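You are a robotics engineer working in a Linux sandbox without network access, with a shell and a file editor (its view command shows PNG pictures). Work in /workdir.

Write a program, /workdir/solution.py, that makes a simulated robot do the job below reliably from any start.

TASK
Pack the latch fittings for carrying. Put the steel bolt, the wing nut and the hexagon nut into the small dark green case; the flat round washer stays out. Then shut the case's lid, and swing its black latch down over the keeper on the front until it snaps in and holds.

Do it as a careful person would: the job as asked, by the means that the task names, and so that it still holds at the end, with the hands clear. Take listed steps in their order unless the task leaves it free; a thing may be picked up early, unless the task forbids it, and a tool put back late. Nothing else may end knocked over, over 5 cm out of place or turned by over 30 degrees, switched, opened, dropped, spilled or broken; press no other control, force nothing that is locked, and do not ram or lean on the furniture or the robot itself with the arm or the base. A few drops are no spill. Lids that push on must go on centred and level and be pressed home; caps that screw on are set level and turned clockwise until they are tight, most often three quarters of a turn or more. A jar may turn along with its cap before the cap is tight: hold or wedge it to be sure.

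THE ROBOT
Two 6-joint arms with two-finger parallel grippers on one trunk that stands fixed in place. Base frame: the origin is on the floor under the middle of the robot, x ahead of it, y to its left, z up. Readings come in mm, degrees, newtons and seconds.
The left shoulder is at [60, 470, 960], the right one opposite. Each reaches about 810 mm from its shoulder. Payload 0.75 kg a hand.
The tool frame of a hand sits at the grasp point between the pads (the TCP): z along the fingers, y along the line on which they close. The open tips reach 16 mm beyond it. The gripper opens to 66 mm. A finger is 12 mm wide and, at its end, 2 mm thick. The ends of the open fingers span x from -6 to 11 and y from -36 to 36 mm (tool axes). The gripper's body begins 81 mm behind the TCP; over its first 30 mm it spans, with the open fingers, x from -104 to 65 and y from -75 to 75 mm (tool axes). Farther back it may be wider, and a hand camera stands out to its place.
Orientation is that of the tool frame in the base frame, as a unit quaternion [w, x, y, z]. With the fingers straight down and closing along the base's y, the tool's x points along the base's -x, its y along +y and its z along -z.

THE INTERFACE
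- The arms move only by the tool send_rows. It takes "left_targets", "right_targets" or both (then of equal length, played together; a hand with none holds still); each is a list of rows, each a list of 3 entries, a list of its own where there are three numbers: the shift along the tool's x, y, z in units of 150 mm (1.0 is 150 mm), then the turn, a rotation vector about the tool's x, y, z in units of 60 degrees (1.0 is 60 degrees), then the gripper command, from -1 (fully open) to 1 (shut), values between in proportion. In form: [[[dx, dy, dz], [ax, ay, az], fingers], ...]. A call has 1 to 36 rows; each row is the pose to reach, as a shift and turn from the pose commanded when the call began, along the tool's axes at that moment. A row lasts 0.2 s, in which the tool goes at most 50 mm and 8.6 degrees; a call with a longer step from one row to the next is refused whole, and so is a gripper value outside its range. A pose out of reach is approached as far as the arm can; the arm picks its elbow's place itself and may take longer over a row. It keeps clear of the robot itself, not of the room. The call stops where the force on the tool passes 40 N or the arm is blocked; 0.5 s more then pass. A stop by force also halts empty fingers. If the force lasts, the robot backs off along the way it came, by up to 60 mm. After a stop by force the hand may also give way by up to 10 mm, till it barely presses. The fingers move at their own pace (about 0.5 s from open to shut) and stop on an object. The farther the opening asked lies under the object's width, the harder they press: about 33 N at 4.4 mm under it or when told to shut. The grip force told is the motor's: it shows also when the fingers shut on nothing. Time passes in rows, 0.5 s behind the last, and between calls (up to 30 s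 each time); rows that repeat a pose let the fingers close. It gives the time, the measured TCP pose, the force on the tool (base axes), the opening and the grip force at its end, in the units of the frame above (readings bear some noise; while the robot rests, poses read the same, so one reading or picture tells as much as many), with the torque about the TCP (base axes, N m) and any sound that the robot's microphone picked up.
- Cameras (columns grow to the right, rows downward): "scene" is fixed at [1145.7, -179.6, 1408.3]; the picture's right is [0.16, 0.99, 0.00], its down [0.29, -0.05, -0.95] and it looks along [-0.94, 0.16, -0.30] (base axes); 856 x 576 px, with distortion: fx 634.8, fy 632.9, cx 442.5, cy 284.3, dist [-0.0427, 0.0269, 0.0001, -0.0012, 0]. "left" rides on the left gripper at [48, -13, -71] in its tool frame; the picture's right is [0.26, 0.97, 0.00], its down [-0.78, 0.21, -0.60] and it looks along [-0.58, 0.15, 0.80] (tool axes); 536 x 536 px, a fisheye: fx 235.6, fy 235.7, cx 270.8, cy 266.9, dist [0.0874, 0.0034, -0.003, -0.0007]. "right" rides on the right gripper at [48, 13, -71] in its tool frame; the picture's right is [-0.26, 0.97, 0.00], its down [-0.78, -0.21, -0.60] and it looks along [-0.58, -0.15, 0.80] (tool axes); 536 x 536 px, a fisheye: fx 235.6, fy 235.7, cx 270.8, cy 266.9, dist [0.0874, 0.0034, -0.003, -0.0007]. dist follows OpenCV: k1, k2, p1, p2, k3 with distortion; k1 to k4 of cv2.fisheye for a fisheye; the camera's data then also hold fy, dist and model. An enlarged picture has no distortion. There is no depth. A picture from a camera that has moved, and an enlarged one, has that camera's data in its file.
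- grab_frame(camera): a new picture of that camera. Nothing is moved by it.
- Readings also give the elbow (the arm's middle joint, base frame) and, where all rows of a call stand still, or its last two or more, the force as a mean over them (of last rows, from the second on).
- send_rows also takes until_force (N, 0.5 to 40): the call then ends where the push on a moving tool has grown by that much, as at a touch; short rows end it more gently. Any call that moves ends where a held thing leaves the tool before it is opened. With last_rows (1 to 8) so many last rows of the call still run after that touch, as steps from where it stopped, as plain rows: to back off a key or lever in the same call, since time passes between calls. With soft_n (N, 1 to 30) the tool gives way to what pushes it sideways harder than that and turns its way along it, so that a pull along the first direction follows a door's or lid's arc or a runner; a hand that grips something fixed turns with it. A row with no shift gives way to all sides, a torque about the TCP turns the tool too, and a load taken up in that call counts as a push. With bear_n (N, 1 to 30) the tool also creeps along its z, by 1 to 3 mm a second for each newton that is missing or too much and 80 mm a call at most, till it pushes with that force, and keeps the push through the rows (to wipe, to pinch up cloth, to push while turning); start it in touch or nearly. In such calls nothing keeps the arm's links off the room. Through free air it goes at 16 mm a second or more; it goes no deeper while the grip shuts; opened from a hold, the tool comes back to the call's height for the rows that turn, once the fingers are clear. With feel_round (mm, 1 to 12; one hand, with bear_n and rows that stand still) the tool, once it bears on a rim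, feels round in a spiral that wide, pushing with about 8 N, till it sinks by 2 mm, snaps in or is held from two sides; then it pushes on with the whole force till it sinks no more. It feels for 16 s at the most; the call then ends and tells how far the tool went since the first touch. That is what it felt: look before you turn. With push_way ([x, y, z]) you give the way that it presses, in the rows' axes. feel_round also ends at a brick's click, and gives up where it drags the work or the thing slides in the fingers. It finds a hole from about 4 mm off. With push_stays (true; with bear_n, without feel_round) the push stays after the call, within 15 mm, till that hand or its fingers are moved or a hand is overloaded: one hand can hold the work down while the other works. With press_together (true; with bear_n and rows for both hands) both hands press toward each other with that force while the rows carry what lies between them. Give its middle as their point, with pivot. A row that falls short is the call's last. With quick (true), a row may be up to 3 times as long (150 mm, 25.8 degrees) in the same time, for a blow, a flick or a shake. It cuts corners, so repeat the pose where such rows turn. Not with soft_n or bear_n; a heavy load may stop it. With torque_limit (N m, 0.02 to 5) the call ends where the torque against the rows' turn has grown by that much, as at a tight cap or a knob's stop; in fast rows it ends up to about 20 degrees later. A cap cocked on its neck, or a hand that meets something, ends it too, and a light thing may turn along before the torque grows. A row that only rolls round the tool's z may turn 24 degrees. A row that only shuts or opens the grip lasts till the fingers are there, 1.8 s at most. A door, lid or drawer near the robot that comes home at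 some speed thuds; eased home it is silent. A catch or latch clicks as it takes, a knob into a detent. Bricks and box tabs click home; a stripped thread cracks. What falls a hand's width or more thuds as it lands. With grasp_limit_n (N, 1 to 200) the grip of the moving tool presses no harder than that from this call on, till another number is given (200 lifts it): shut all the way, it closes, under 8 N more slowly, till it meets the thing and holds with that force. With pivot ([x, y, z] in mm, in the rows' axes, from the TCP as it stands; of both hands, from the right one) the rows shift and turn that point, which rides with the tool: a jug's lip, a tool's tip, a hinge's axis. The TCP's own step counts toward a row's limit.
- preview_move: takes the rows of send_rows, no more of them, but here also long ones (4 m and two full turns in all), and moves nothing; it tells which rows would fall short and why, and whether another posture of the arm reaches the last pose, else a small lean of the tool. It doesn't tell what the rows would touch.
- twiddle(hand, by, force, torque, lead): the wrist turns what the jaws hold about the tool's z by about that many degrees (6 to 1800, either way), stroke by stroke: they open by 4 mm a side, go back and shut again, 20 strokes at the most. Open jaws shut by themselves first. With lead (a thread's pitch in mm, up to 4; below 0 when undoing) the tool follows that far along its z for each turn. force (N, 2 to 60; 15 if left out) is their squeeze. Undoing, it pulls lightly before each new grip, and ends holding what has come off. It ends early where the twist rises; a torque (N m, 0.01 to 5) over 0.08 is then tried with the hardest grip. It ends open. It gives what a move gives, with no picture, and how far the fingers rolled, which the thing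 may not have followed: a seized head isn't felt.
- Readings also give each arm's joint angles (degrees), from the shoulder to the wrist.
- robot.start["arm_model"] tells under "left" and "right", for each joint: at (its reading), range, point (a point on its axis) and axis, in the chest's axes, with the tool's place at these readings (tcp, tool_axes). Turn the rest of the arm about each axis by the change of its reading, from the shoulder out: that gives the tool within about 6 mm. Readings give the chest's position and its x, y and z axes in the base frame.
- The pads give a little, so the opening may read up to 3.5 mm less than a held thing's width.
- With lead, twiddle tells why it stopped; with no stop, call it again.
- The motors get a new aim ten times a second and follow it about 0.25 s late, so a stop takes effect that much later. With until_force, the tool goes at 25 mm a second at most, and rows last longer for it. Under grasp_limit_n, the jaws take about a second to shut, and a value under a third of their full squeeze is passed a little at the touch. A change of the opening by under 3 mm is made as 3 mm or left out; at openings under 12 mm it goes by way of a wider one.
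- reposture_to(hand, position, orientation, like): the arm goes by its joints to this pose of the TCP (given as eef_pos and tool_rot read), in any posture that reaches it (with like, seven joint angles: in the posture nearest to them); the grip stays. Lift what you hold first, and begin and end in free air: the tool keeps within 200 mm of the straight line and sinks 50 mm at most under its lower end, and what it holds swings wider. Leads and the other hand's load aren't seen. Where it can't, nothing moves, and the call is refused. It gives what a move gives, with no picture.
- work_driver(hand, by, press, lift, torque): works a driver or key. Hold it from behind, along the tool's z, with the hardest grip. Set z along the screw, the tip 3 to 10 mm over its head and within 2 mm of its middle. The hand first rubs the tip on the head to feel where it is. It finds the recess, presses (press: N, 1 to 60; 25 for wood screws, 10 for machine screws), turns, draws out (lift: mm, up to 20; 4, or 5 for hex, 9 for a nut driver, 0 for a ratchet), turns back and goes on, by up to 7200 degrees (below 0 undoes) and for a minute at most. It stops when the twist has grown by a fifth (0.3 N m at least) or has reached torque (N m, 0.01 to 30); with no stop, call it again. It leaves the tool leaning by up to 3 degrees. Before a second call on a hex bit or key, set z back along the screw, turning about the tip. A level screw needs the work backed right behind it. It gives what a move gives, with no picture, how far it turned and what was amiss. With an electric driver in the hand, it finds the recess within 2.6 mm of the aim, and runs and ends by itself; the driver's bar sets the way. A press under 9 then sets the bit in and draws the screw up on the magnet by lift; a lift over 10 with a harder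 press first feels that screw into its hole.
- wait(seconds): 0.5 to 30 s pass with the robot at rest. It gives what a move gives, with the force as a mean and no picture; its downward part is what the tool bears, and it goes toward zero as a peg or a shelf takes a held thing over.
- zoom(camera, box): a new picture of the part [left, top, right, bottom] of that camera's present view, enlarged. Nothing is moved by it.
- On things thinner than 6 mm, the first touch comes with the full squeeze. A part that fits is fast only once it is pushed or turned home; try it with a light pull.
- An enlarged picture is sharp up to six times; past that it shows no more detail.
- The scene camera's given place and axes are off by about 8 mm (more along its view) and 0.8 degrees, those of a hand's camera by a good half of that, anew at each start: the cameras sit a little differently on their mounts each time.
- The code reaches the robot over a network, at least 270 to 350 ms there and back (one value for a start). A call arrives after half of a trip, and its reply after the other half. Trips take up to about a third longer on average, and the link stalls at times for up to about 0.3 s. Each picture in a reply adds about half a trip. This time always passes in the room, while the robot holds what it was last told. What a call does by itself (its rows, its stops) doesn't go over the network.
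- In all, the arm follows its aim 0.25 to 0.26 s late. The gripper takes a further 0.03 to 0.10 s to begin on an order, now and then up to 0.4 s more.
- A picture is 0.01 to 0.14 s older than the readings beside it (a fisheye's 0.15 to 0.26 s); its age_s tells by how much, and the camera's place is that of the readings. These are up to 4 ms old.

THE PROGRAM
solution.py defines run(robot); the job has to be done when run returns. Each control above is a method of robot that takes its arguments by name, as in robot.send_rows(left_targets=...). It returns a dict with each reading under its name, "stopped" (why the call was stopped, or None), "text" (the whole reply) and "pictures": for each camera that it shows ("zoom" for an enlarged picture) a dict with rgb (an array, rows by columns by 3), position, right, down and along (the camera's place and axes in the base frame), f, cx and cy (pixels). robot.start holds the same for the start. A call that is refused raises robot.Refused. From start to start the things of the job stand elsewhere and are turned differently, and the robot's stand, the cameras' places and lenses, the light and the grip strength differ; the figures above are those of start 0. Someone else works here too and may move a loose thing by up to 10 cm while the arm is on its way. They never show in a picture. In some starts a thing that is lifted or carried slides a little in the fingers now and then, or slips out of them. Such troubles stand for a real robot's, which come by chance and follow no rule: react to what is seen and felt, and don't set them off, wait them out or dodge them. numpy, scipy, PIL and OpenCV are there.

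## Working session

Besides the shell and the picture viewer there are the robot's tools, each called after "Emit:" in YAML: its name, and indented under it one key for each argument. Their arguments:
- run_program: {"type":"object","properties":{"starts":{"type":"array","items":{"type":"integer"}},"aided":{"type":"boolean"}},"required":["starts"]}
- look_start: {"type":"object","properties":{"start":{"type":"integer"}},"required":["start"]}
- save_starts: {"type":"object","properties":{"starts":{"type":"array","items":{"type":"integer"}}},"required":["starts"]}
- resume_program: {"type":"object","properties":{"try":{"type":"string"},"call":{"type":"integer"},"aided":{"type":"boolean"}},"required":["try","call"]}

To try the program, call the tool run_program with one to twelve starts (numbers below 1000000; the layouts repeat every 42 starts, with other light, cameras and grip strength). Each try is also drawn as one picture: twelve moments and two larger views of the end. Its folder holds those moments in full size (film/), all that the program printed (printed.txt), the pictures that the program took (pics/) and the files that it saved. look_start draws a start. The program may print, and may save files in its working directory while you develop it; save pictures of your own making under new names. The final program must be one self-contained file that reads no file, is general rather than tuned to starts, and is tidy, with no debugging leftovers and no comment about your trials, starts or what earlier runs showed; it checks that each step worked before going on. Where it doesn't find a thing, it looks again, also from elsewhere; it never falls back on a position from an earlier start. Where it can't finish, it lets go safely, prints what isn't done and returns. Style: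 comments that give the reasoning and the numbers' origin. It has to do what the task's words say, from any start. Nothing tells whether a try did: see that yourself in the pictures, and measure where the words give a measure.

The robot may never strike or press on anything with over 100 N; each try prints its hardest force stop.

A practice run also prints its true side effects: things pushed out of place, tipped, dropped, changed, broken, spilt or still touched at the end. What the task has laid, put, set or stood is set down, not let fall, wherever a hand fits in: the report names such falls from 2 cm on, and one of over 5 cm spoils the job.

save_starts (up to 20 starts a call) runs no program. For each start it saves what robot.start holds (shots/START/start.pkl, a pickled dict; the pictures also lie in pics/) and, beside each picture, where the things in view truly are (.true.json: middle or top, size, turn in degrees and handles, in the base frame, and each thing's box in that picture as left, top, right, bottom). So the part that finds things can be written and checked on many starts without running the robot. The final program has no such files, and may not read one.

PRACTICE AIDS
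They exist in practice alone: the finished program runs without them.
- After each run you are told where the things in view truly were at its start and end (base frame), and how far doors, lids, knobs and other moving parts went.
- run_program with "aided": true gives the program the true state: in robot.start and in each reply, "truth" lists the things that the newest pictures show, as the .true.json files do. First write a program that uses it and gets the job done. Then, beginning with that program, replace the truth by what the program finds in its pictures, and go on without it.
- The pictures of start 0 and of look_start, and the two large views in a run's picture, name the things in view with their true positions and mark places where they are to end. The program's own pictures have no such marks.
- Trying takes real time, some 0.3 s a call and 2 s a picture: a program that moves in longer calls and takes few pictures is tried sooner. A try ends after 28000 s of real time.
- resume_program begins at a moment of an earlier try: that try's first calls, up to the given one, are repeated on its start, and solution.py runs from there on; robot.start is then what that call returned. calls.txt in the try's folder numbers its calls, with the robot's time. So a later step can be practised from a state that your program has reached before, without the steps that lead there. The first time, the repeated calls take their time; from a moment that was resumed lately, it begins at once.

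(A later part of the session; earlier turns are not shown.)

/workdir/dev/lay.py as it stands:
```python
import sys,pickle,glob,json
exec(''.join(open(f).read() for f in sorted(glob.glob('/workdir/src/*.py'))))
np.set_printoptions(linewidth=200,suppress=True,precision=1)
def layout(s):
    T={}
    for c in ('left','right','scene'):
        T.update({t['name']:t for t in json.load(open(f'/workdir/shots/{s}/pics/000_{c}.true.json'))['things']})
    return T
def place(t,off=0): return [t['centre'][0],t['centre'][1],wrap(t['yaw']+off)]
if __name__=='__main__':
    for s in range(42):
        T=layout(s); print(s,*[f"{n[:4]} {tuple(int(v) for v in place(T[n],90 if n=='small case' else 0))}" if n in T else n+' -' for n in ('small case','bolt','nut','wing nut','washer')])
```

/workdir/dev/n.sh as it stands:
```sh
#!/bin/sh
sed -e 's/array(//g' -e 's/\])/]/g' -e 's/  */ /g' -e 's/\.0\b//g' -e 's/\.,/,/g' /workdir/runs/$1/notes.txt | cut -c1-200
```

```bash
cd /workdir && cat src/b_vision.py src/c_x_plan.py
```

```text
# ---------------------------------------------------------------------------
# Pictures, and fitting a model's edges to them
# ---------------------------------------------------------------------------

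class Picture:
    """A hand camera's picture (fisheye, or an enlarged part without distortion), in the camera's frame."""

    def __init__(self, data):
        self.rgb = np.asarray(data["rgb"], np.float32)
        self.focal = np.array([data["f"], data.get("fy", data["f"])], float)
        self.centre = np.array([data["cx"], data["cy"]], float)
        self.bend = np.array(data["dist"], float) if data.get("model") == "fisheye" else None
        axes = np.array([data["right"], data["down"], data["along"]], float).T
        self.told = Pose(data["position"], Rotation.from_matrix(axes).as_matrix())
        self.size = np.array(self.rgb.shape[1::-1])

    def _stretch(self, angle):
        return 1 + sum(k * angle ** (2 * i + 2) for i, k in enumerate(self.bend))

    def pixels(self, points):
        if self.bend is None:
            return self.centre + self.focal * points[..., :2] / np.maximum(points[..., 2:], 1e-3)
        side = np.maximum(np.linalg.norm(points[..., :2], axis=-1, keepdims=True), 1e-9)
        angle = np.minimum(np.arctan2(side, points[..., 2:]), 1.6)
        return self.centre + self.focal * points[..., :2] / side * angle * self._stretch(angle)

    def rays(self, pixels):
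        xy = (np.asarray(pixels, float) - self.centre) / self.focal
        if self.bend is None:
            return unit(np.concatenate([xy, np.ones_like(xy[..., :1])], -1))
        angle = radius = np.maximum(np.linalg.norm(xy, axis=-1, keepdims=True), 1e-9)
        for _ in range(8):
            angle = radius / self._stretch(angle)
        return np.concatenate([xy / radius * np.sin(angle), np.cos(angle)], -1)

    def shows(self, pixels, border=4):
        inside = np.all((pixels > border) & (pixels < self.size - 1 - border), axis=-1)
        if self.bend is not None:       # the fisheye's round image ends 1.21 focal lengths from its middle
            inside &= np.linalg.norm(pixels - self.centre, axis=-1) < 1.21 * self.focal[0] - border
        return inside


def sample(image, pixels):
    pixels = np.asarray(pixels, np.float32)
    if pixels.size == 0:
        return np.zeros(pixels.shape[:-1] + image.shape[2:], image.dtype)
    rows = pixels.reshape(-1, pixels.shape[-2], 2)
    values = cv2.remap(image, rows, None, cv2.INTER_LINEAR, borderMode=cv2.BORDER_REPLICATE)
    return values.reshape(pixels.shape[:-1] + image.shape[2:])


def blurred(image, sigma):
    return cv2.GaussianBlur(image, (0, 0), sigma)


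def drawn(picture, view, edges):
    """Pixels of edge points and their outward directions; `view` takes the model into the camera's frame."""
    at = picture.pixels(view.out(edges[:, 0]))
    along = unit(picture.pixels(view.out(edges[:, 0] + 0.1 * edges[:, 1])) - at)
    normal = along[:, ::-1] * [1, -1]
    outward = picture.pixels(view.out(edges[:, 0] + 0.1 * edges[:, 2])) - at
    return at, normal * np.sign(np.sum(normal * outward, 1))[:, None]


class Fit:
    """Fits parameters so that a model's edges lie on a picture's edges, within a Gaussian prior.

    view_of(params) is the model's frame as the camera sees it, edges_of(params) gives its visible
    edges, and strength(pixels, normals) tells how much a place looks like such an edge (over 1: it
    does). The search across each edge narrows through `reaches` (pixels). Neighbouring edge points
    err together, so all of them count as no more than `worth` measurements.
    """

    def __init__(self, picture, view_of, edges_of, strength, prior, covariance, start, reaches, worth=40):
        self.params = np.array(start, float)
        self.covariance, self.found, self.seen = covariance, 0, 0
        weight = np.linalg.inv(covariance)
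        for reach in reaches:
            edges = edges_of(self.params)
            if len(edges) < 10:
                self.found = 0
                return
            at, normal = drawn(picture, view_of(self.params), edges)
            steps = np.linspace(-reach, reach, 8 * int(np.ceil(min(reach, 6))) + 1)
            score = strength(at[:, None] + steps[:, None] * normal[:, None], normal[:, None])
            best = (score * (1 - 0.4 * (steps / reach) ** 2)).argmax(1)
            miss = steps[best]
            visible = picture.shows(at)
            usable = visible & (score.max(1) > 1) & (np.abs(miss) < reach)
            slope = np.stack([np.sum((picture.pixels(view_of(self.params + d).out(edges[:, 0])) - at) * normal, 1)
                              for d in 0.01 * np.eye(len(prior))], 1) / 0.01
            trust = min(1.0, worth / max(usable.sum(), 1)) / (0.25 * reach) ** 2
            change = np.zeros(len(prior))
            for _ in range(4):
                w = trust * usable / (1 + ((miss - slope @ change) / (0.4 * reach)) ** 2) ** 2
                self.covariance = np.linalg.inv(weight + slope.T @ (slope * w[:, None]))
                change = self.covariance @ (slope.T @ (w * miss) + weight @ (prior - self.params))
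            self.params += change
            self.pixels = at
            self.on_edge = usable & (np.abs(miss - slope @ change) < 0.5 * reach)
            self.found, self.seen = int(self.on_edge.sum()), int(visible.sum())
        self.surprise = float((self.params - prior) @ weight @ (self.params - prior))

    @property
    def share(self):
        return self.found / max(self.seen, 1)


def grid(*axes):
    return np.stack(np.meshgrid(*axes, indexing="ij"), -1).reshape(-1, len(axes))


def fit_mount(picture, mount, gap):
    """The camera's true seat on the hand, from the outline of the dark fingertips before something pale."""
    gray = blurred(picture.rgb.mean(2), 0.7)
    tips = finger_solids(gap, FINGER[:2])

    def edges_of(params):
        edges = outline(tips, mount.p + params[:3], 1.0)
        return edges[edges[:, 0, 2] > -20]      # not the cut end of the model

    def strength(at, normal):
        return (sample(gray, at + normal) - sample(gray, at - normal)) / 15

    shifts = grid(*[np.arange(-14, 14.1, step) for step in (1, 1, 2)])
    edges = edges_of(np.zeros(6))[::3]
    inside, outside = (sample(np.log(gray + 15), picture.pixels(mount.into(edges[:, 0] + d * edges[:, 2] - shifts[:, None])))
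                       for d in (-1.2, 1.2))
    start = np.r_[shifts[np.clip(outside - inside, -0.5, 0.5).sum(1).argmax()], 0, 0, 0]
    spread = np.array([4, 4, 4, 0.3, 0.3, 0.3])     # the mounting tolerance that the robot's data sheet gives
    return Fit(picture, lambda params: mount.nudged(params).inverse(), edges_of, strength,
               np.zeros(6), np.diag(spread ** 2), start, (6, 4, 3, 2, 2))


class Sight:
    """A picture with the hand's reading and what is believed about that reading's error."""

    def __init__(self, picture, reading, mount, gap, error, covariance):
        self.picture, self.reading, self.mount, self.gap = picture, reading, mount, gap
        self.error, self.covariance = error, covariance
        self.fingers = finger_solids(gap, FINGER + [0, -1.5, 1.5, -1.5, 1.5]) + [Solid(box(-30, 30, -80, 80, -110, -64))]

    def camera(self, error=None):
        return self.reading.nudged(self.error if error is None else error) @ self.mount

    def view(self, params):
        """params: the reading's error (6), then a thing's place on the board (3)."""
        return self.camera(params[:6]).inverse() @ Pose.on_board(params[6:9])

    def past_fingers(self, points):
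        """Which points (camera frame) the hand itself doesn't hide."""
        return first_entry(self.fingers, self.mount.p, self.mount.out(points)) > 1

    def board_points(self, pixels, height=0.0):
        camera = self.camera()
        rays = self.picture.rays(pixels) @ camera.R.T
        return camera.p + rays * (camera.p[2] - BOARD_Z - height) / np.maximum(-rays[..., 2:], 0.02)

    def pixels(self, points):
        return self.picture.pixels(self.camera().into(points))

    def board_colour(self):
        """The colour that the white board has in this picture."""
        points = self.camera().into(grid(np.arange(280, 660, 12), np.arange(-220, 260, 12), [BOARD_Z]))
        at = self.picture.pixels(points)
        at = at[self.picture.shows(at)]
        colours = sample(self.picture.rgb, at) if len(at) > 20 else self.picture.rgb[::8, ::8].reshape(-1, 3)
        level = colours.sum(1)
        return np.median(colours[level >= np.percentile(level, 60)], 0)

    def greenness(self, least=1.17):
        """1 on the case's blue-green, 0 on greys and wood, whatever the camera's colour cast. Green is to
        red as 1.4 to 1 on the case, but as little as 1.1 where it is seen aslant and mirrors the room."""
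        white = self.board_colour()
        r, g, b = np.moveaxis(blurred(self.picture.rgb, 0.9) * white.mean() / white + 4, 2, 0)
        return np.clip((np.minimum(g, 1.15 * b) / r - least) / 0.2, 0, 1).astype(np.float32)


def case_starts(sight, green, solids, around, yaws, reach):
    """The likeliest places of the case near a guess: green inside its outline and none outside."""
    soft = blurred(green, 2.5)
    shifts = grid(*[np.arange(-reach, reach + 1, 6)] * 2, [0])
    found = []
    for yaw in yaws:
        frame = Pose.on_board([*around, yaw])
        edges = outline(solids, frame.into(sight.camera().p), 10)
        inside, outside = (sight.pixels(frame.out(edges[:, 0] + d * edges[:, 2]) + shifts[:, None]) for d in (-7, 7))
        score = ((sample(soft, inside) - sample(soft, outside)) * sight.picture.shows(inside)).sum(1)
        found.append((score.max(), [*(around + shifts[score.argmax(), :2]), yaw]))
    return [place for _, place in sorted(found, reverse=True)[:2]]


def fit_case(sight, lid, prior, covariance, search):
    """The best fit of the case's outline, near the prior or (with search) at any green patch."""
    picture, solids = sight.picture, case_solids(lid)
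    green, faint, tone = sight.greenness(), sight.greenness(1.07), np.sqrt(blurred(picture.rgb, 0.6))

    def edges_of(params):
        view = sight.view(params)
        edges = outline(solids, view.inverse().p, 3.0)
        return edges[sight.past_fingers(view.out(edges[:, 0]))]

    def strength(at, normal):
        ends_here = np.clip(sample(faint, at - 3 * normal) - sample(faint, at + 2.5 * normal), 0, 0.6)
        return 5 * ends_here * np.linalg.norm(sample(tone, at + 0.75 * normal) - sample(tone, at - 0.75 * normal), axis=-1)

    if search:
        joined = cv2.morphologyEx((green > 0.6).astype(np.uint8), cv2.MORPH_OPEN, np.ones((5, 5)))
        count, _, stats, middles = cv2.connectedComponentsWithStats(cv2.dilate(joined, np.ones((9, 9))))
        patches = [i for i in 1 + np.argsort(-stats[1:, cv2.CC_STAT_AREA])[:3] if stats[i, cv2.CC_STAT_AREA] > 800]
        starts = [place for i in patches for place in case_starts(
            sight, green, solids, sight.board_points(middles[i], RIM_Z)[:2] - [30, 0], np.arange(-40, 41, 8), 130)]
    else:
        starts = [prior[6:]] + case_starts(sight, green, solids, prior[6:8], [prior[8]], 24)
    fits = [Fit(picture, sight.view, edges_of, strength, prior, covariance, np.r_[prior[:6], start],
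                (14, 10, 8, 6, 4, 3, 2, 2)) for start in starts]
    return max(fits, key=lambda fit: fit.found, default=None)


# ---------------------------------------------------------------------------
# Choosing poses. The arms work near their full stretch, so each pose is a compromise between
# reach, room and what suits the step. A cost under 1 is comfortable.
# ---------------------------------------------------------------------------

def cheapest(cost, ranges, guesses=(), tries=250):
    """The values within the ranges at which the cost is least: scattered tries, then downhill from the best."""
    low, high = np.array(ranges, float).T
    random = np.random.default_rng(0)
    tried = [(cost(values), values) for values in [*guesses, *random.uniform(low, high, (tries, len(low)))]]
    # Each round keeps the better half and scatters round each of them less widely.
    for kept, spread in ((8, 0.1), (4, 0.06), (2, 0.03), (1, 0.015)):
        tried = sorted(tried, key=lambda entry: entry[0])[:kept]
        for i in list(range(kept)) * (56 * len(low) // kept):
            step = random.normal(0, spread, len(low)) * (random.random(len(low)) < 0.6) * (high - low)
            values = np.clip(tried[i][1] + step, low, high)
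            if (price := cost(values)) < tried[i][0]:
                tried[i] = (price, values)
    return tried[0][1]


def strain(margin, wanted):
    """0 where a margin is as wide as wanted, 1 where nothing is left of it."""
    return max(0.0, 1 - margin / wanted) ** 2


def burden(free, slack, room_wanted=12):
    """The cost of working with so much freedom and slack. Under 40 of freedom the joints' friction
    reads as a large force, and what is believed about places may be some 6 mm off."""
    return 4 * strain(free, 40) + 6 * strain(slack, room_wanted)


FINGERTIP = box(*FINGER[0, 1:3], -FINGER[0, 4], FINGER[0, 4], TIP[2], TIP[2])


def fingertips(gap):
    return FINGERTIP + np.sign(FINGERTIP) * [0, gap / 2, 0]


class Grasp:
    """How a hand takes a part from the board: `pose` has the shut fingertips on the board, `before`
    is 55 mm back along the fingers, and `held` is the part's frame in the tool's once it is gripped."""
    RANGES = [(-190, 190), (-50, 50), (-22, 22)]

    def __init__(self, hand, part, room):
        self.hand, self.part, self.room = hand, part, room
        self.opening = part.shape.width + 20
        self.points = hand_points(self.opening)

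    def choose(self, earlier=None):
        """With an earlier grasp, the hand keeps its orientation unless another is clearly better."""
        def cost(values):
            price = self.arrange(values)
            return price + np.linalg.norm(turn_between(earlier.pose.R, self.pose.R)) / 30 if earlier else price

        self.values = cheapest(cost, self.RANGES, [earlier.values] if earlier else [])
        self.cost = self.arrange(self.values)
        self.possible = self.free > 8 and self.slack > 2
        return self

    def arrange(self, values):
        yaw, pitch, slope = values      # of the fingers' plane, about the closing line, and of that line
        shape, (x, y, lying) = self.part.shape, self.part.place
        R = turn([0, 0, yaw]) @ turn([slope, 0, 0]) @ turn([0, pitch, 0]) @ DOWN
        pad = R @ (TIP - [0, 0, shape.middle[2]])
        lowest = (fingertips(shape.width) @ R.T)[:, 2].min()
        self.pose = Pose([x - pad[0], y - pad[1], BOARD_Z - lowest], R)
        self.before = self.pose.shifted(-55 * R[:, 2])
        skew = wrap(yaw - lying, min(shape.period, 180))        # the pads turn the part square to them
        self.held = self.pose.inverse() @ Pose.on_board([x, y, lying + skew])
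        self.free = min(freedom(self.hand, self.pose), freedom(self.hand, self.before) + 10)
        self.slack = min(self.room.slack(pose, self.points) for pose in (self.pose, self.before))
        # On a slope the upper pad must still meet the part's side.
        rise = shape.width * np.sin(np.radians(abs(slope))) / shape.middle[2]
        return burden(self.free, self.slack) + 0.6 * (pitch / 45) ** 2 + 2 * rise ** 2 + (skew / 25) ** 2


def stretch_cost(hand, case):
    """About what Placing costs a hand, which depends on little but the case's distance from its shoulder."""
    return (max(0.0, np.linalg.norm((case.p - SHOULDER[hand])[:2]) - 545) / 38) ** 2


class Placing:
    """How a held part is set down in the case: `pose` and `entry`, over the rim, are in the case's
    frame, and so are the parts in `packed`. With `more_to_come` it leaves the middle free."""

    def __init__(self, grasp, room, packed, more_to_come):
        self.hand, self.room, self.grasp, self.packed, self.more_to_come = grasp.hand, room, grasp, packed, more_to_come
        self.load = grasp.held.out(grasp.part.shape.points)
        self.opening = grasp.part.shape.width + 9
        self.points = np.concatenate([hand_points(self.opening), self.load])
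        self.low_points = np.r_[self.load, fingertips(self.opening)]
        ranges = [(-25, 30), (-40, 40), (-30, 30), (-30, 30), (-190, 190), (3, 35)]
        upright = [np.array([4.0, 0, 0, 0, yaw, 8]) for yaw in (0, 90, -90, 180)]
        self.cost = self.arrange(cheapest(self.arrange, ranges, upright, tries=400))
        self.possible = self.free > 8 and self.slack > 1 and self.fall < 38

    def arrange(self, values):
        x, y, lean_x, lean_y, yaw, over_floor = values      # x, y: of the fingers' roots, where room is scarcest
        R = turn([lean_x, lean_y, 0]) @ turn([0, 0, yaw]) @ DOWN
        self.pose = Pose([*((x, y) + 50 * R[:2, 2]), FLOOR_Z + over_floor - (self.low_points @ R[2]).min()], R)
        way_out = UP - R[:, 2]      # halfway between straight up and back along the fingers
        self.entry = self.pose.shifted(way_out / way_out[2] * (RIM_Z + 20 - FLOOR_Z - over_floor))
        shape, released = self.grasp.part.shape, self.pose @ self.grasp.held
        middle = released.out(shape.middle)
        self.rest, self.fall = Part(shape, [*middle[:2], yaw_of(released.R)]), middle[2] - shape.middle[2] - FLOOR_Z
        pose, entry = self.room.case @ self.pose, self.room.case @ self.entry
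        self.free = min(freedom(self.hand, pose), freedom(self.hand, entry) + 22)
        self.slack = min(self.room.slack(pose.shifted(share * (entry.p - pose.p)), self.points) for share in (0, 0.7))
        # Brushing what is already packed does no harm, but the part should come to lie beside it.
        self.apart = min((part.distance(self.pose.out(self.low_points)).min() for part in self.packed), default=99)
        crowding = strain(self.apart + 6, 10) + 0.5 * self.more_to_come * strain(self.rest.distance(np.zeros(2)) + 8, 22)
        return burden(self.free, self.slack, 7) + crowding + 0.8 * (self.fall / 15) ** 3 + self.fall / 60


WALL_OPENING = 32.0


def wall_grip(hand):
    """The pose, in the case's frame, in which a hand pinches the side wall on its own side."""
    return at_tip([-12, 73 * np.sign(SHOULDER[hand][1]), RIM_Z - 14], pointing(0, 28))


class Slide:
    """A place to slide the open case to, so that a hand can both take a part and set it down inside.
    It comes at most 45 mm nearer, or as near as a fitting lies, which keeps it on the board."""

    def __init__(self, grasp, place, parts):
        self.start, self.parts, self.grasp = place, parts, grasp
        self.others = [part.block for part in parts if part is not grasp.part]
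        nearest = min([-45] + [part.place[0] + 20 - place[0] for part in parts])
        values = cheapest(self.arrange, [(nearest, 15), (-150, 150), (-18, 18)] + Grasp.RANGES,
                          [np.r_[0, 0, 0, grasp.values]], tries=500)
        self.cost = self.arrange(values)

    def arrange(self, values):
        self.place = self.start + values[:3]
        case = Pose.on_board(self.place)
        grasp = Grasp(self.grasp.hand, self.grasp.part, Room(case, LID_OPEN, LATCH_OPEN, self.others))
        return (grasp.arrange(values[3:]) + stretch_cost(grasp.hand, case) + slide_cost(self.start, self.place, self.parts)[0]
                + 0.15 * sum(stretch_cost(hand, case) for hand in SHOULDER))


def slide_cost(start, end, parts):
    """What it costs to slide the case between two places past these parts, and the hand that does it."""
    cases = [Pose.on_board(start + share * (end - start)) for share in np.linspace(0, 1, 5)]
    clear = min((block_distance(case.into(part.frame.out(part.shape.points)), (-53, 62, -72, 72, -50, 100), 10).min()
                 for case in cases[1:] for part in parts), default=99)
    free, hand = max((min(freedom(hand, case @ wall_grip(hand)) for case in cases[::4]), hand) for hand in SHOULDER)
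    return burden(free, clear, 18) + np.linalg.norm((end - start) * [1, 1, 2]) / 110, hand


def overview(hand, swing=0.0):
    """A pose that shows the hand's half of the board and is too high to meet anything on it."""
    tip = [320, 260 * np.sign(SHOULDER[hand][1]), 1200]
    return at_tip(tip, pointing(bearing(hand, tip) + swing, 24))


class Viewpoint:
    """A pose from which a hand's camera has some points in clear view, just beside its fingers."""

    def __init__(self, hand, mount, targets, room):
        self.hand, self.mount, self.targets, self.room = hand, mount, np.array(targets, float), room
        self.points = hand_points(FULL_GAP)
        self.cost = self.arrange(cheapest(self.arrange, [(-120, 120), (0, 65), (-90, 90), (170, 420)]))
        self.possible = self.free > 5 and self.slack > 15

    def arrange(self, values):
        swing, tilt, roll, distance = values
        middle = self.targets.mean(0)
        R = pointing(bearing(self.hand, middle) + swing, tilt, roll)
        eye = middle - distance * R[:, 2]
        self.pose = Pose(eye - R @ self.mount.p, R)
        rays = self.targets + np.linspace(0.08, 1, 24)[:, None, None] * (eye - self.targets)
        in_view = np.mean([strain(room, 8) for room in self.room.distance(rays).min(0)])
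        self.free, self.slack = freedom(self.hand, self.pose), self.room.slack(self.pose, self.points)
        return burden(self.free + 15, self.slack, 40) + 2 * in_view + (distance / 400) ** 2 + (tilt / 90) ** 2
```

```bash
cd /workdir && cat src/b_x_parts.py; cat dev/calls.py dev/show_fits.py dev/exp14.py
```

```text
# ---------------------------------------------------------------------------
# The fittings: their shapes, and finding them in pictures
# ---------------------------------------------------------------------------

def circle(radius, z, count=24):
    a = np.linspace(0, 2 * np.pi, count, endpoint=False)
    return np.c_[radius * np.cos(a), radius * np.sin(a), np.full(count, z)]


def hexagon(across_flats, z):
    return circle(across_flats / np.sqrt(3), z, 6)


class Shape:
    """A fitting in one of the ways it can rest.

    It is built round the z axis from convex pieces and a bore (radius, length), then turned by `lean`
    and set on z = 0, with the point `grip_at` up its axis over the origin. There it is gripped along
    y, where it is `width` wide. It looks the same every `period` degrees of yaw.
    """

    def __init__(self, name, pieces, bore, lean, grip_at, width, period, toppled=False):
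        R = Rotation.from_euler("xyz", lean, degrees=True).as_matrix()
        drop = min((piece @ R.T)[:, 2].min() for piece in pieces)
        self.name, self.bore, self.width, self.period, self.toppled = name, bore, width, period, toppled
        self.frame = Pose(-np.r_[grip_at * R[:2, 2], drop], R)
        self.solids = [Solid(self.frame.out(piece)) for piece in pieces]
        self.points = np.concatenate([np.r_[solid.points, solid.rim(1000 * UP, 6)[0]] for solid in self.solids])
        self.middle = self.frame.out(grip_at * UP)
        self.sides = tuple(np.c_[self.points.min(0), self.points.max(0)].ravel())

    def edges(self, eye, step):
        """The edges that show from this viewpoint, as an array of (point, along, outward)."""
        found = [np.stack(solid.rim(eye, step, creases=True), 1) for solid in self.solids]
        if self.bore:
            radius, length = self.bore
            outward = circle(1, 0, int(2 * np.pi * radius / step))
            mouth = length * (self.frame.into(eye)[2] > length / 2)
            found.append(np.stack([self.frame.out(radius * outward + mouth * UP),
                                   np.cross(UP, outward) @ self.frame.R.T, outward @ self.frame.R.T], 1))
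        found = np.concatenate(found)
        return found[first_entry(self.solids, eye, found[:, 0] + 0.3 * unit(eye - found[:, 0])) > 1]


# Sizes from enlarged pictures: an M10 bolt and nut, a wing nut 38 mm across and a washer 24 mm across.
BOLT = [np.r_[hexagon(17, 0), hexagon(17, 6.4)], np.r_[circle(4.7, 6.4), circle(4.7, 57.3)]]
NUT = [np.r_[hexagon(17, 0.4), hexagon(17, 7.7)]]
WING = np.r_[[(5.4, 9.1), (7.2, 1.5)], circle(3.7, 0, 16)[:, :2] + 15.3]
WING_NUT = [np.r_[circle(8, 0), circle(6, 8.5)]] + [
    np.array([(side * x, y, z) for x, z in WING for y in (-1.1, 1.1)]) for side in (1, -1)]
WASHER = [np.r_[circle(12.1, 0), circle(12.1, 2.5)]]
SHAPES = [Shape("bolt", BOLT, None, [94.5, 0, 90], 22, 10, 360),       # gripped at its centre of gravity
          Shape("wing nut", WING_NUT, (3.85, 8.5), [0, 0, 0], 5, 14, 180),
          Shape("wing nut", WING_NUT, (3.85, 8.5), [105, 0, 0], 5, 11, 360, toppled=True),
          Shape("nut", NUT, (4.35, 8.1), [0, 0, 0], 4, 17, 60),
          Shape("nut", NUT, (4.35, 8.1), [90, 0, 0], 4, 8, 180, toppled=True),
          Shape("washer", WASHER, (6.4, 2.5), [0, 0, 0], 1, 24, 1)]


class Relief:
    """How much each spot of an enlarged picture looks like an edge of a given direction, from 0 to 1."""

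    def __init__(self, picture, per_mm, blur):
        tone = blurred(np.log(picture.rgb.mean(2) + 10), blur * per_mm)
        # In units of the slope that a step of 10 % in brightness has after this blur.
        self.slope = np.dstack(np.gradient(tone)[::-1]) * (2.5 * blur * per_mm / 0.1)

    @staticmethod
    def rate(slope, normal):
        across = np.abs(np.sum(slope * normal, -1))
        along = np.abs(slope[..., 0] * normal[..., 1] - slope[..., 1] * normal[..., 0])
        return np.clip((across - 1.5 * along) / (0.5 + across), 0, 1)


class Part:
    """A fitting that rests at a place (x, y, yaw) on the board."""

    def __init__(self, shape, place):
        self.shape, self.name, self.place = shape, shape.name, np.array(place, float)
        self.frame = Pose.on_board(place)
        self.block = (self.frame, shape.sides)

    def distance(self, points):
        """How far points lie beside the part's rectangle, seen from above."""
        return block_distance((points[..., :2] - self.place[:2]) @ self.frame.R[:2, :2], self.shape.sides[:4])


class Match(Part):
    """A shape fitted to an enlarged picture. Its score grows with the share of its edges that the
    picture bears out and with their length: the right shape gets 3.5 to 7, wrong ones under 3."""
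    SURE = 3.2

    def __init__(self, sight, relief, per_mm, shape, start):
        def edges_of(params):
            view = sight.view(params)
            edges = shape.edges(view.inverse().p, 1.0)
            return edges[sight.past_fingers(view.out(edges[:, 0]))]

        def strength(at, normal):
            return np.sqrt(4 * np.abs(np.sum(sample(relief.slope, at) * normal, -1)))

        prior, covariance = np.r_[sight.error, start], np.diag(np.r_[np.zeros(6), 50, 50, 30] ** 2.0)
        covariance[:6, :6] = sight.covariance
        self.fit = Fit(sight.picture, sight.view, edges_of, strength, prior, covariance, prior,
                       per_mm * np.array([1.2, 0.9, 0.7, 0.6]), worth=8)
        super().__init__(shape, self.fit.params[6:])
        self.score, edges, view = 0.0, edges_of(self.fit.params), sight.view(self.fit.params)
        if self.fit.found and len(edges):
            at, normal = drawn(sight.picture, view, edges)
            rates = relief.rate(sample(relief.slope, at), normal) * sight.picture.shows(at)
            # Chance alone gives a rate of 0.1. The plain outlines of toppled parts match by chance more often.
            self.score = float((rates.mean() - 0.1) * np.sqrt(len(rates))) - 0.8 * shape.toppled
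            if shape.name == "bolt":        # any rod has two straight edges; the thread tells the bolt
                self.score += 1.0 if self.ripple(sight.picture, view) > 0.035 else -3.0

    def ripple(self, picture, view):
        """How strongly the brightness along the shank goes up and down at the thread's pitch of 1.5 mm."""
        eye = self.shape.frame.into(view.inverse().p)
        ring = circle(4.7, 0, 16)
        along = np.arange(12, 51, 0.25)
        lines = ring[ring[:, :2] @ unit(eye[:2]) > 2.5][:, None] + along[:, None] * UP
        tone = sample(np.log(picture.rgb.mean(2) + 10), picture.pixels(view.out(self.shape.frame.out(lines))))
        waves = (tone * np.exp(2j * np.pi * along / 1.5)).reshape(len(lines), -1, 12)      # two turns at a time
        return float(np.abs((waves[:, 1:] + waves[:, :-1]).mean(2) / 2).mean(1).max())


def match_shapes(sight, shapes, around, reach):
    """Each shape at its best place within `reach` mm of a spot on the board, the best one first."""
    picture, camera = sight.picture, sight.camera()
    per_mm = picture.focal[0] / np.linalg.norm(camera.p - [*around, BOARD_Z])
    coarse, fine = Relief(picture, per_mm, 0.55), Relief(picture, per_mm, 0.3)     # coarse smooths a thread away
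    # The search runs at 2 pixels a millimetre, on one map for each of 12 edge directions.
    scale, span, margin = 2 / per_mm, int(2 * reach), int(2 * reach) + 150
    slope = cv2.resize(coarse.slope, None, fx=scale, fy=scale, interpolation=cv2.INTER_AREA)
    maps = [np.pad(cv2.dilate(Relief.rate(slope, normal).astype(np.float32), np.ones((2, 2))), margin)
            for normal in circle(1, 0, 24)[:12, :2]]
    matches = []
    for shape in shapes:
        best, is_bolt = (-1, None), shape.name == "bolt"
        for yaw in np.arange(0, shape.period, 4 if is_bolt else 7.5):
            view = camera.inverse() @ Pose.on_board([*around, yaw])
            at, normal = drawn(picture, view, shape.edges(view.inverse().p, 1.5))
            corners = np.round((at + 0.5) * scale).astype(int) + margin - span
            corners = np.clip(corners, 0, np.array(maps[0].shape[::-1]) - 2 * span - 1)
            kinds = np.round(np.degrees(np.arctan2(normal[:, 1], normal[:, 0])) / 15).astype(int) % 12
            score = sum(maps[k][y:y + 2 * span + 1, x:x + 2 * span + 1] for (x, y), k in zip(corners, kinds)) / len(at)
            if score.max() > best[0]:
                shift = (np.array(np.unravel_index(score.argmax(), score.shape))[::-1] - span) / scale
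                spot = sight.board_points(picture.pixels(view.out(shape.middle)) + shift, shape.middle[2])
                best = (score.max(), [*spot[:2], yaw])
        matches.append(Match(sight, coarse if is_bolt else fine, per_mm, shape, best[1]))
    return sorted(matches, key=lambda match: -match.score)


def recognise(sight, around, reach):
    """The fittings that an enlarged picture surely shows near a spot."""
    found = []
    for match in match_shapes(sight, SHAPES, around, reach):
        if match.score > Match.SURE and not any(other.name == match.name or other.distance(match.place) < 4 for other in found):
            found.append(match)
    return found


class BoardMap:
    """A wide picture redrawn as a map of the board's plane, with what is white board and what is hidden."""
    CELL, CORNER, SIZE = 1.5, np.array([150.0, -500.0]), (450, 610)     # covers all that the arms can reach

    def __init__(self, sight, case, lid):
        points = np.c_[self.CORNER + self.CELL * grid(*map(np.arange, self.SIZE)), np.full(np.prod(self.SIZE), BOARD_Z)]
        points = points.reshape(*self.SIZE, 3)
        pixels = sight.pixels(points)
        colour = sample(sight.picture.rgb, pixels) / sight.board_colour()
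        self.tone = np.log(colour.mean(2) + 0.05)

        few, eye = points[1::3, 1::3], sight.camera()
        clear = first_entry(case_solids(lid) + latch_solids(lid, LATCH_OPEN), case.into(eye.p), case.into(few.reshape(-1, 3))) > 1
        clear &= sight.past_fingers(eye.into(few.reshape(-1, 3)))
        clear = cv2.resize(clear.reshape(few.shape[:2]).astype(np.uint8), self.SIZE[::-1], interpolation=cv2.INTER_NEAREST)
        self.clear = (cv2.erode(clear, np.ones((7, 7))) > 0) & sight.picture.shows(pixels)
        self.clear &= blurred(cv2.dilate(sample(sight.greenness(), pixels), np.ones((7, 7))), 1.0) < 0.3
        # Shadows darken the board to about half and leave it grey; the bench round it is wood.
        tint = blurred(np.log(colour + 0.05) - self.tone[..., None], 1.0)
        self.white = self.clear & (np.abs(tint).max(2) < 0.07) & (self.tone > np.log(0.4))

    def cells(self, points):
        return ((np.asarray(points)[..., :2] - self.CORNER) / self.CELL)[..., ::-1]

    def marks(self):
        """Places where something small lies on plain white board, the clearest first. A small thing
        has slopes of brightness in every direction; the edge of a shadow or of the board has one."""
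        dx, dy = (slope * self.clear for slope in np.gradient(blurred(self.tone, 0.7)))
        xx, yy, xy = (blurred(product, 4.0) for product in (dx * dx, dy * dy, dx * dy))
        weakest = np.sqrt(np.maximum((xx + yy) / 2 - np.hypot((xx - yy) / 2, xy), 0))
        busy, found = np.hypot(dx, dy), []
        for peak in np.argwhere((weakest == cv2.dilate(weakest, np.ones((21, 21)))) & (weakest > 0.012)):
            spot = self.CORNER + self.CELL * peak
            rings = spot + np.concatenate([circle(radius, 0, 60)[:, :2] for radius in (24, 32, 40, 48)])
            clear, white, around = (sample(layer.astype(np.float32), self.cells(rings))
                                    for layer in (self.clear, self.white, busy))
            if clear.mean() > 0.3 and white.sum() > 0.6 * clear.sum():
                clearness = weakest[tuple(peak)] / (0.005 + np.percentile(around[clear > 0.5], 85))
                found.append((clearness * white.sum() / clear.sum(), spot))
        return [spot for clearness, spot in sorted(found, key=lambda entry: -entry[0]) if clearness > 0.45]
import pickle,numpy as np,sys
d=sys.argv[1]; L=pickle.load(open(f'/workdir/runs/{d}/log.pkl','rb'))
for i in range(int(sys.argv[2]),min(int(sys.argv[3]),len(L))):
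    n,kw,o=L[i]; T={t['name']:t for t in o.get('truth') or []}; c=T.get('small case')
    r=lambda k: np.round(o[k]).astype(int) if k in o else ''
    print(i,n,[(k[0],len(v)) for k,v in kw.items() if 'targets' in k],o.get('clock'),r('left_eef_pos'),r('left_ft_force'),r('right_eef_pos'),r('right_ft_force'),c and (c['centre'],c['yaw']),T.get('small case lid',{}).get('now'),T.get('small case latch',{}).get('now'),o.get('heard') or '',o.get('stopped') or '')
exec(open('/workdir/dev/lay.py').read().split("if __name__")[0])
sys.path.insert(0,'/workdir/dev'); from mont import mont
def sight_of(F):
    P=Picture.__new__(Picture); vars(P).update(F['lens']); P.rgb=F['rgb'].astype(np.float32)
    return Sight(P,Pose(*F['reading']),Pose(*F['mount']),F['gap'],F['error'],F['cov'][:6,:6])
def draw(F,scale=1.0):
    s=sight_of(F); f=fit_case(s,F['lid'],F['prior'],F['cov'],F['search'])
    im=(255*(F['rgb'][...,::-1]/255.)**0.7).astype(np.uint8).copy()
    if f and f.found:
        for p,o in zip(f.pixels,f.on_edge): cv2.circle(im,tuple(int(v) for v in p),1,(0,255,0) if o else (0,0,255),-1)
        cv2.putText(im,f"p{F['pic']} lid{F['lid']:.0f} {f.found}/{f.seen}",(5,530),0,0.6,(0,255,255),2)
    return im
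if __name__=='__main__':
    ims=[]
    for a in sys.argv[1:]:
        d,pics=a.split(':'); Fs=pickle.load(open(f'/workdir/runs/{d}/fits.pkl','rb'))
        for p in pics.split(','): ims.append(draw(next(F for F in Fs if F['pic']==int(p))))
    mont(ims,'/tmp/m.png',cols=3)
def run(robot):
    robot=Rec(robot); job=Packer(robot); t=time.time()
    try:
        job.survey(); job.pack_all()
        views=[Viewpoint(h,a.mount,job.case.out(grid([-25,35],[-40,40],[6])),job.room()) for h,a in job.arms.items()]
        v=min(views,key=lambda v:v.cost); arm=job.use(v.hand); arm.opening=66; arm.travel(v.pose,job.room()); job.see_case(arm)
        s=arm.zoom(job.case.out([5,0,5]),80); note('inside',v.cost,[(m.name,round(m.score,1),job.case.into(m.frame.p)) for m in match_shapes(s,SHAPES,job.case.p[:2],50)])
        job.use()
    except Exception: note(traceback.format_exc()); print('EXC')
    print('packed',list(job.packed),job.slid,len(robot.log),robot.pics,round(time.time()-t)); robot.save(); pickle.dump(FITS,open('fits.pkl','wb'))
```

```bash
cd /workdir && dev/n.sh 024_start38 | grep -v 'stops so far' | head -80; ls runs/024_start38 runs/024_start38/film
```

```text
[2 p1] case right 100 [(105, 256, 293)] (1, [ 4.1, -3.5, 1. , -1.4, -1.9, 0.8, 77.2, 68.9, -13.4])
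[4 p2] mount right [-0.9 0.5 1.7 0.1 -0.3 -0.3] 179 182
[4 p2] case right 0 [(105, 321, 356)] (3, [ 1.3, 2.3, -2.4, 0.7, 1. , 1.6, -18. , 9.9, 1.9])
[7 p3] case left 0 [(105, 323, 369)] (3, [ 6.6, 8.8, -2. , 2.7, -1.4, -0.2, -14.7, 5.2, 2. ])
[9 p4] mount left [ 0.4 -3.4 7. 0.1 -0.3 -0.2] 172 182
[9 p4] case left 0 [(105, 234, 245)] (2, [-0.1, -2.3, 2.7, 1.2, 0. , 0.4, -0.1, 2.2, -0.1])
[9 p4] sweep left 0.6 37 14 [ 15.1 7. -17.3 35.2]
[12 p5] case left 0 [(105, 319, 408)] (3, [-5.7, -4.1, -4.3, -0.9, 0.4, -0.9, 0. , 2.6, 0.7])
[14 p6] case left 0 [(105, 215, 268)] (2, [-0. , -1.2, 0.5, 0.3, -0.1, 0.2, -0.1, 0.7, 0.1])
[17 p6] REPLY None ['heard: thud']
[19 p7] case left 0 [(0, 127, 158), (105, 90, 235)] (4, [-2.8, 1.1, -3.4, 0.8, 0.5, -0.3, 0.6, 0.6, 0.2])
[19 p7] [493, 83, 958] -100 t0 lid -0 latch 74.2
[19 p7] latch left [(2.3, 17, 5), (0.3, 39, 11)]
[21 p8] case left 0 [(0, 86, 109)] (1, [ 2. , -0.6, 1.4, 0.4, 0. , 0.3, -0.4, 0.7, -0. ])
[26 p9] case right 0 [(0, 147, 236)] (2, [-2.1, 3.7, 2.9, -0.4, -0.1, -0.1, 1.1, -1.7, 0.4])
[28 p10] case right 0 [(0, 118, 159)] (2, [ 0.8, 0.5, 0.6, -0.1, 0.5, -0.1, -0.1, -0.2, 0.3])
[30 p10] squeeze 0 ([-74, -2, 45.], [ 7, 24, -4.]) ([54, 7, 87.], [ 2, 2, -3.]) [499, 82, 958] -100 t0 lid -0 latch 5.8
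[31 p10] squeeze 5 ([-71, -5, 44.], [ 4, 24, -4.]) ([54, 6, 89.], [-11, 5, 2.]) [502, 80, 959] -99 t1 lid -0 latch 5.5
[32 p10] squeeze 10 ([-70, -8, 46.], [-1, 26, -3.]) ([54, 5, 87.], [-12, 8, 3.]) [502, 78, 958] -97 t0 lid -0 latch 5
[33 p10] squeeze 15 ([-69, -10, 47.], [-7, 18, -4.]) ([54, 5, 86.], [-2, 5, 4.]) [502, 77, 958] -96 t0 lid -0 latch 4.5
[34 p10] squeeze 20 ([-68, -13, 47.], [-18, -0, -6.]) ([54, 5, 86.], [-6, 9, 5.]) [502, 75, 958] -95 t0 lid -0 latch 4.1
[35 p10] squeeze 25 ([-67, -14, 49.], [-14, 26, -3.]) ([55, 4, 86.], [-5, 9, 5.]) [502, 74, 958] -94 t0 lid -0 latch 4.1
[36 p10] squeeze 30 ([-68, -15, 50.], [-19, 26, -2.]) ([54, 3, 86.], [2, 8, 7.]) [501, 71, 958] -93 t0 lid -0 latch 4.1
[37 p10] squeeze 35 ([-68, -17, 52.], [-23, 29, -2.]) ([53, 2, 85.], [-5, 12, 6.]) [501, 70, 958] -93 t0 lid -0 latch 4.1
[38 p10] squeeze 40 ([-68, -18, 52.], [ -4, -10, -1.]) ([54, 3, 86.], [ 7, -2, 1.]) [502, 69, 958] -92 t0 lid -0 latch 5.7
[43 p10] latch left [(2.2, 23, 5), (0.3, 39, 11)]
[45 p11] TRUE small case [493, 83, 958] -> [502, 69, 958] -92 0
[45 p11] case left 0 [(0, 58, 125)] (12, [ 0.2, 1.6, 0. , 0. , 0.2, 0.1, 1.2, -4.1, -0.6])
[45 p11] case left 25 [(0, 103, 144)] (2, [ 0.1, -0. , 0.1, 0. , 0.1, -0.1, 9. , -13.3, 8.1])
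[49 p12] case right 0 [(0, 145, 235)] (1, [ 0.3, 1.3, 0.7, -0.1, -0.3, -0. , 0.4, -0.2, 0.1])
[51 p13] case right 0 [(0, 129, 164)] (1, [ 0.2, 0.3, -0. , 0. , 0.2, 0.1, -0.1, 0. , -0.1])
[54 p13] squeeze 0 ([-79, -1, 44.], [ 7, 22, -4.]) ([52, 11, 85.], [-11, 5, -1.]) [504, 68, 958] -92 t0 lid -0 latch 5.8
[55 p13] squeeze 5 ([-74, -7, 45.], [ 2, 7, -4.]) ([52, 9, 85.], [-21, 8, 2.]) [508, 67, 958] -91 t0 lid -0 latch 5.5
[56 p13] squeeze 10 ([-72, -10, 47.], [ 2, 21, -5.]) ([52, 8, 84.], [-4, 5, 3.]) [510, 63, 958] -88 t0 lid -0 latch 5.2
[57 p13] squeeze 15 ([-71, -11, 47.], [-3, 20, -3.]) ([52, 8, 84.], [-12, 9, 4.]) [510, 62, 958] -87 t0 lid -0 latch 4.7
[58 p13] squeeze 20 ([-68, -14, 48.], [-9, 17, -4.]) ([53, 7, 83.], [-10, 11, 5.]) [512, 58, 958] -84 t0 lid -0 latch 4.3
[59 p13] squeeze 25 ([-67, -17, 51.], [-12, 19, -3.]) ([53, 7, 83.], [ 4, 10, 7.]) [513, 57, 958] -83 t0 lid -0 latch 4.1
[60 p13] squeeze 30 ([-66, -19, 51.], [-18, 15, -3.]) ([53, 7, 83.], [11, 10, 8.]) [513, 56, 958] -82 t0 lid -0 latch 4.1
[61 p13] squeeze 35 ([-67, -21, 51.], [-19, 21, -2.]) ([53, 7, 83.], [ 0, 16, 8.]) [513, 56, 958] -82 t0 lid -0 latch 4.1
[62 p13] squeeze 40 ([-66, -24, 51.], [-26, 12, -5.]) ([52, 7, 82.], [ 1, 19, 9.]) [514, 54, 958] -80 t0 lid -0 latch 4
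[63 p13] squeeze 45 ([-67, -25, 54.], [-2, -3, -0.]) ([53, 8, 82.], [ 2, -1, 1.]) [514, 53, 958] -79 t0 lid -0 latch 5.7
[68 p13] latch left [(0.8, 31, 6), (0, 39, 12)]
[70 p14] TRUE small case [502, 68, 958] -> [514, 53, 958] -79 0
[70 p14] case left 0 [(0, 56, 121)] (13, [ 0.6, 2.5, 0.2, 0.1, 0.2, 0.2, -0.2, -4.4, -0.3])
[70 p14] case left 25 [(0, 229, 262)] (4, [ 0. , -0.1, 0.3, 0.2, 0.1, -0.1, 13.4, -15.1, 12.8])
[70 p14] latch left [(0.1, 40, 6), (0, 59, 12)]
[72 p15] case left 0 [(0, 101, 124)] (0, [ 0.2, 0.2, -0.3, -0.1, 0.1, 0. , -0.1, -0.2, -0.1])
[77 p16] case right 0 [(0, 141, 236)] (1, [ 0.6, -0.6, 0.3, -0.1, -0.2, -0.1, -1.1, 0.6, -0.2])
[79 p17] case right 0 [(0, 114, 177)] (1, [-0.1, 0.1, -1.1, 0.1, 0.1, 0. , 0.1, 0.1, -0.1])
[82 p17] squeeze 0 ([-80, -1, 47.], [ 7, 22, -2.]) ([60, 2, 83.], [-23, 8, 1.]) [514, 53, 958] -79 t0 lid -0 latch 5.8
[83 p17] squeeze 5 ([-77, -5, 48.], [ 5, 21, -2.]) ([55, -4, 79.], [-22, 9, 2.]) [517, 54, 958] -79 t0 lid -0 latch 5.7
[84 p17] squeeze 10 ([-76, -8, 49.], [ 1, 15, -3.]) ([55, -5, 78.], [-18, 10, 2.]) [518, 54, 958] -79 t0 lid -0 latch 5.3
[85 p17] squeeze 15 ([-74, -11, 51.], [-1, 21, -2.]) ([55, -6, 77.], [-10, 10, 4.]) [519, 52, 958] -78 t0 lid -0 latch 5
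[86 p17] squeeze 20 ([-74, -13, 52.], [-5, 18, -3.]) ([55, -7, 77.], [-11, 14, 5.]) [520, 50, 958] -78 t0 lid -0 latch 4.7
[87 p17] squeeze 25 ([-72, -16, 54.], [-11, 18, -1.]) ([56, -8, 77.], [ 1, 14, 7.]) [521, 48, 959] -76 t0 lid -0 latch 4.3
[88 p17] squeeze 30 ([-70, -20, 54.], [-14, 16, -0.]) ([57, -9, 77.], [-2, 17, 8.]) [523, 46, 959] -75 t0 lid -0 latch 4.1
[89 p17] squeeze 35 ([-68, -23, 57.], [-17, 14, 0.]) ([58, -9, 77.], [22, 13, 9.]) [524, 45, 959] -74 t0 lid -0 latch 4
[90 p17] squeeze 40 ([-68, -25, 58.], [-20, 9, -1.]) ([59, -9, 76.], [ 2, 22, 8.]) [525, 45, 959] -74 t0 lid -0 latch 4
[91 p17] squeeze 45 ([-68, -25, 59.], [-2, -5, 0.]) ([60, -8, 77.], [10, -2, 2.]) [526, 44, 958] -73 t0 lid -0 latch 5.7
[96 p17] latch left [(0.1, 40, 6), (0, 58, 12)]
[98 p18] TRUE small case [514, 53, 958] -> [526, 44, 958] -73 0
[98 p18] case left 0 [(0, 60, 141)] (12, [-0.7, 1.4, 0.5, 0.1, 0.1, 0.2, 2.5, -3.3, -0.6])
[98 p18] case left 25 [(0, 223, 266)] (2, [-0. , 0.1, 0.4, -0.1, -0.1, -0. , 15.4, -9.1, 9.1])
[98 p18] Traceback (most recent call last):
 File "solution.py", line 1801, in run
 job.shut_lid(); note(robot.state()); job.latch_lid()
 ~~~~~~~~~~~~~^^
 File "solution.py", line 1713, in latch_lid
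 raise Unfinished("the latch did not click")
<run_path>.Unfinished: the latch did not click

runs/024_start38:
calls.txt
film
film.png
fits.pkl
log.pkl
notes.txt
pics
printed.txt
solution.py

runs/024_start38/film:
00_0s.png
01_31s.png
02_45s.png
03_69s.png
04_84s.png
05_101s.png
06_117s.png
07_148s.png
08_165s.png
09_204s.png
10_227s.png
11_265s.png
```

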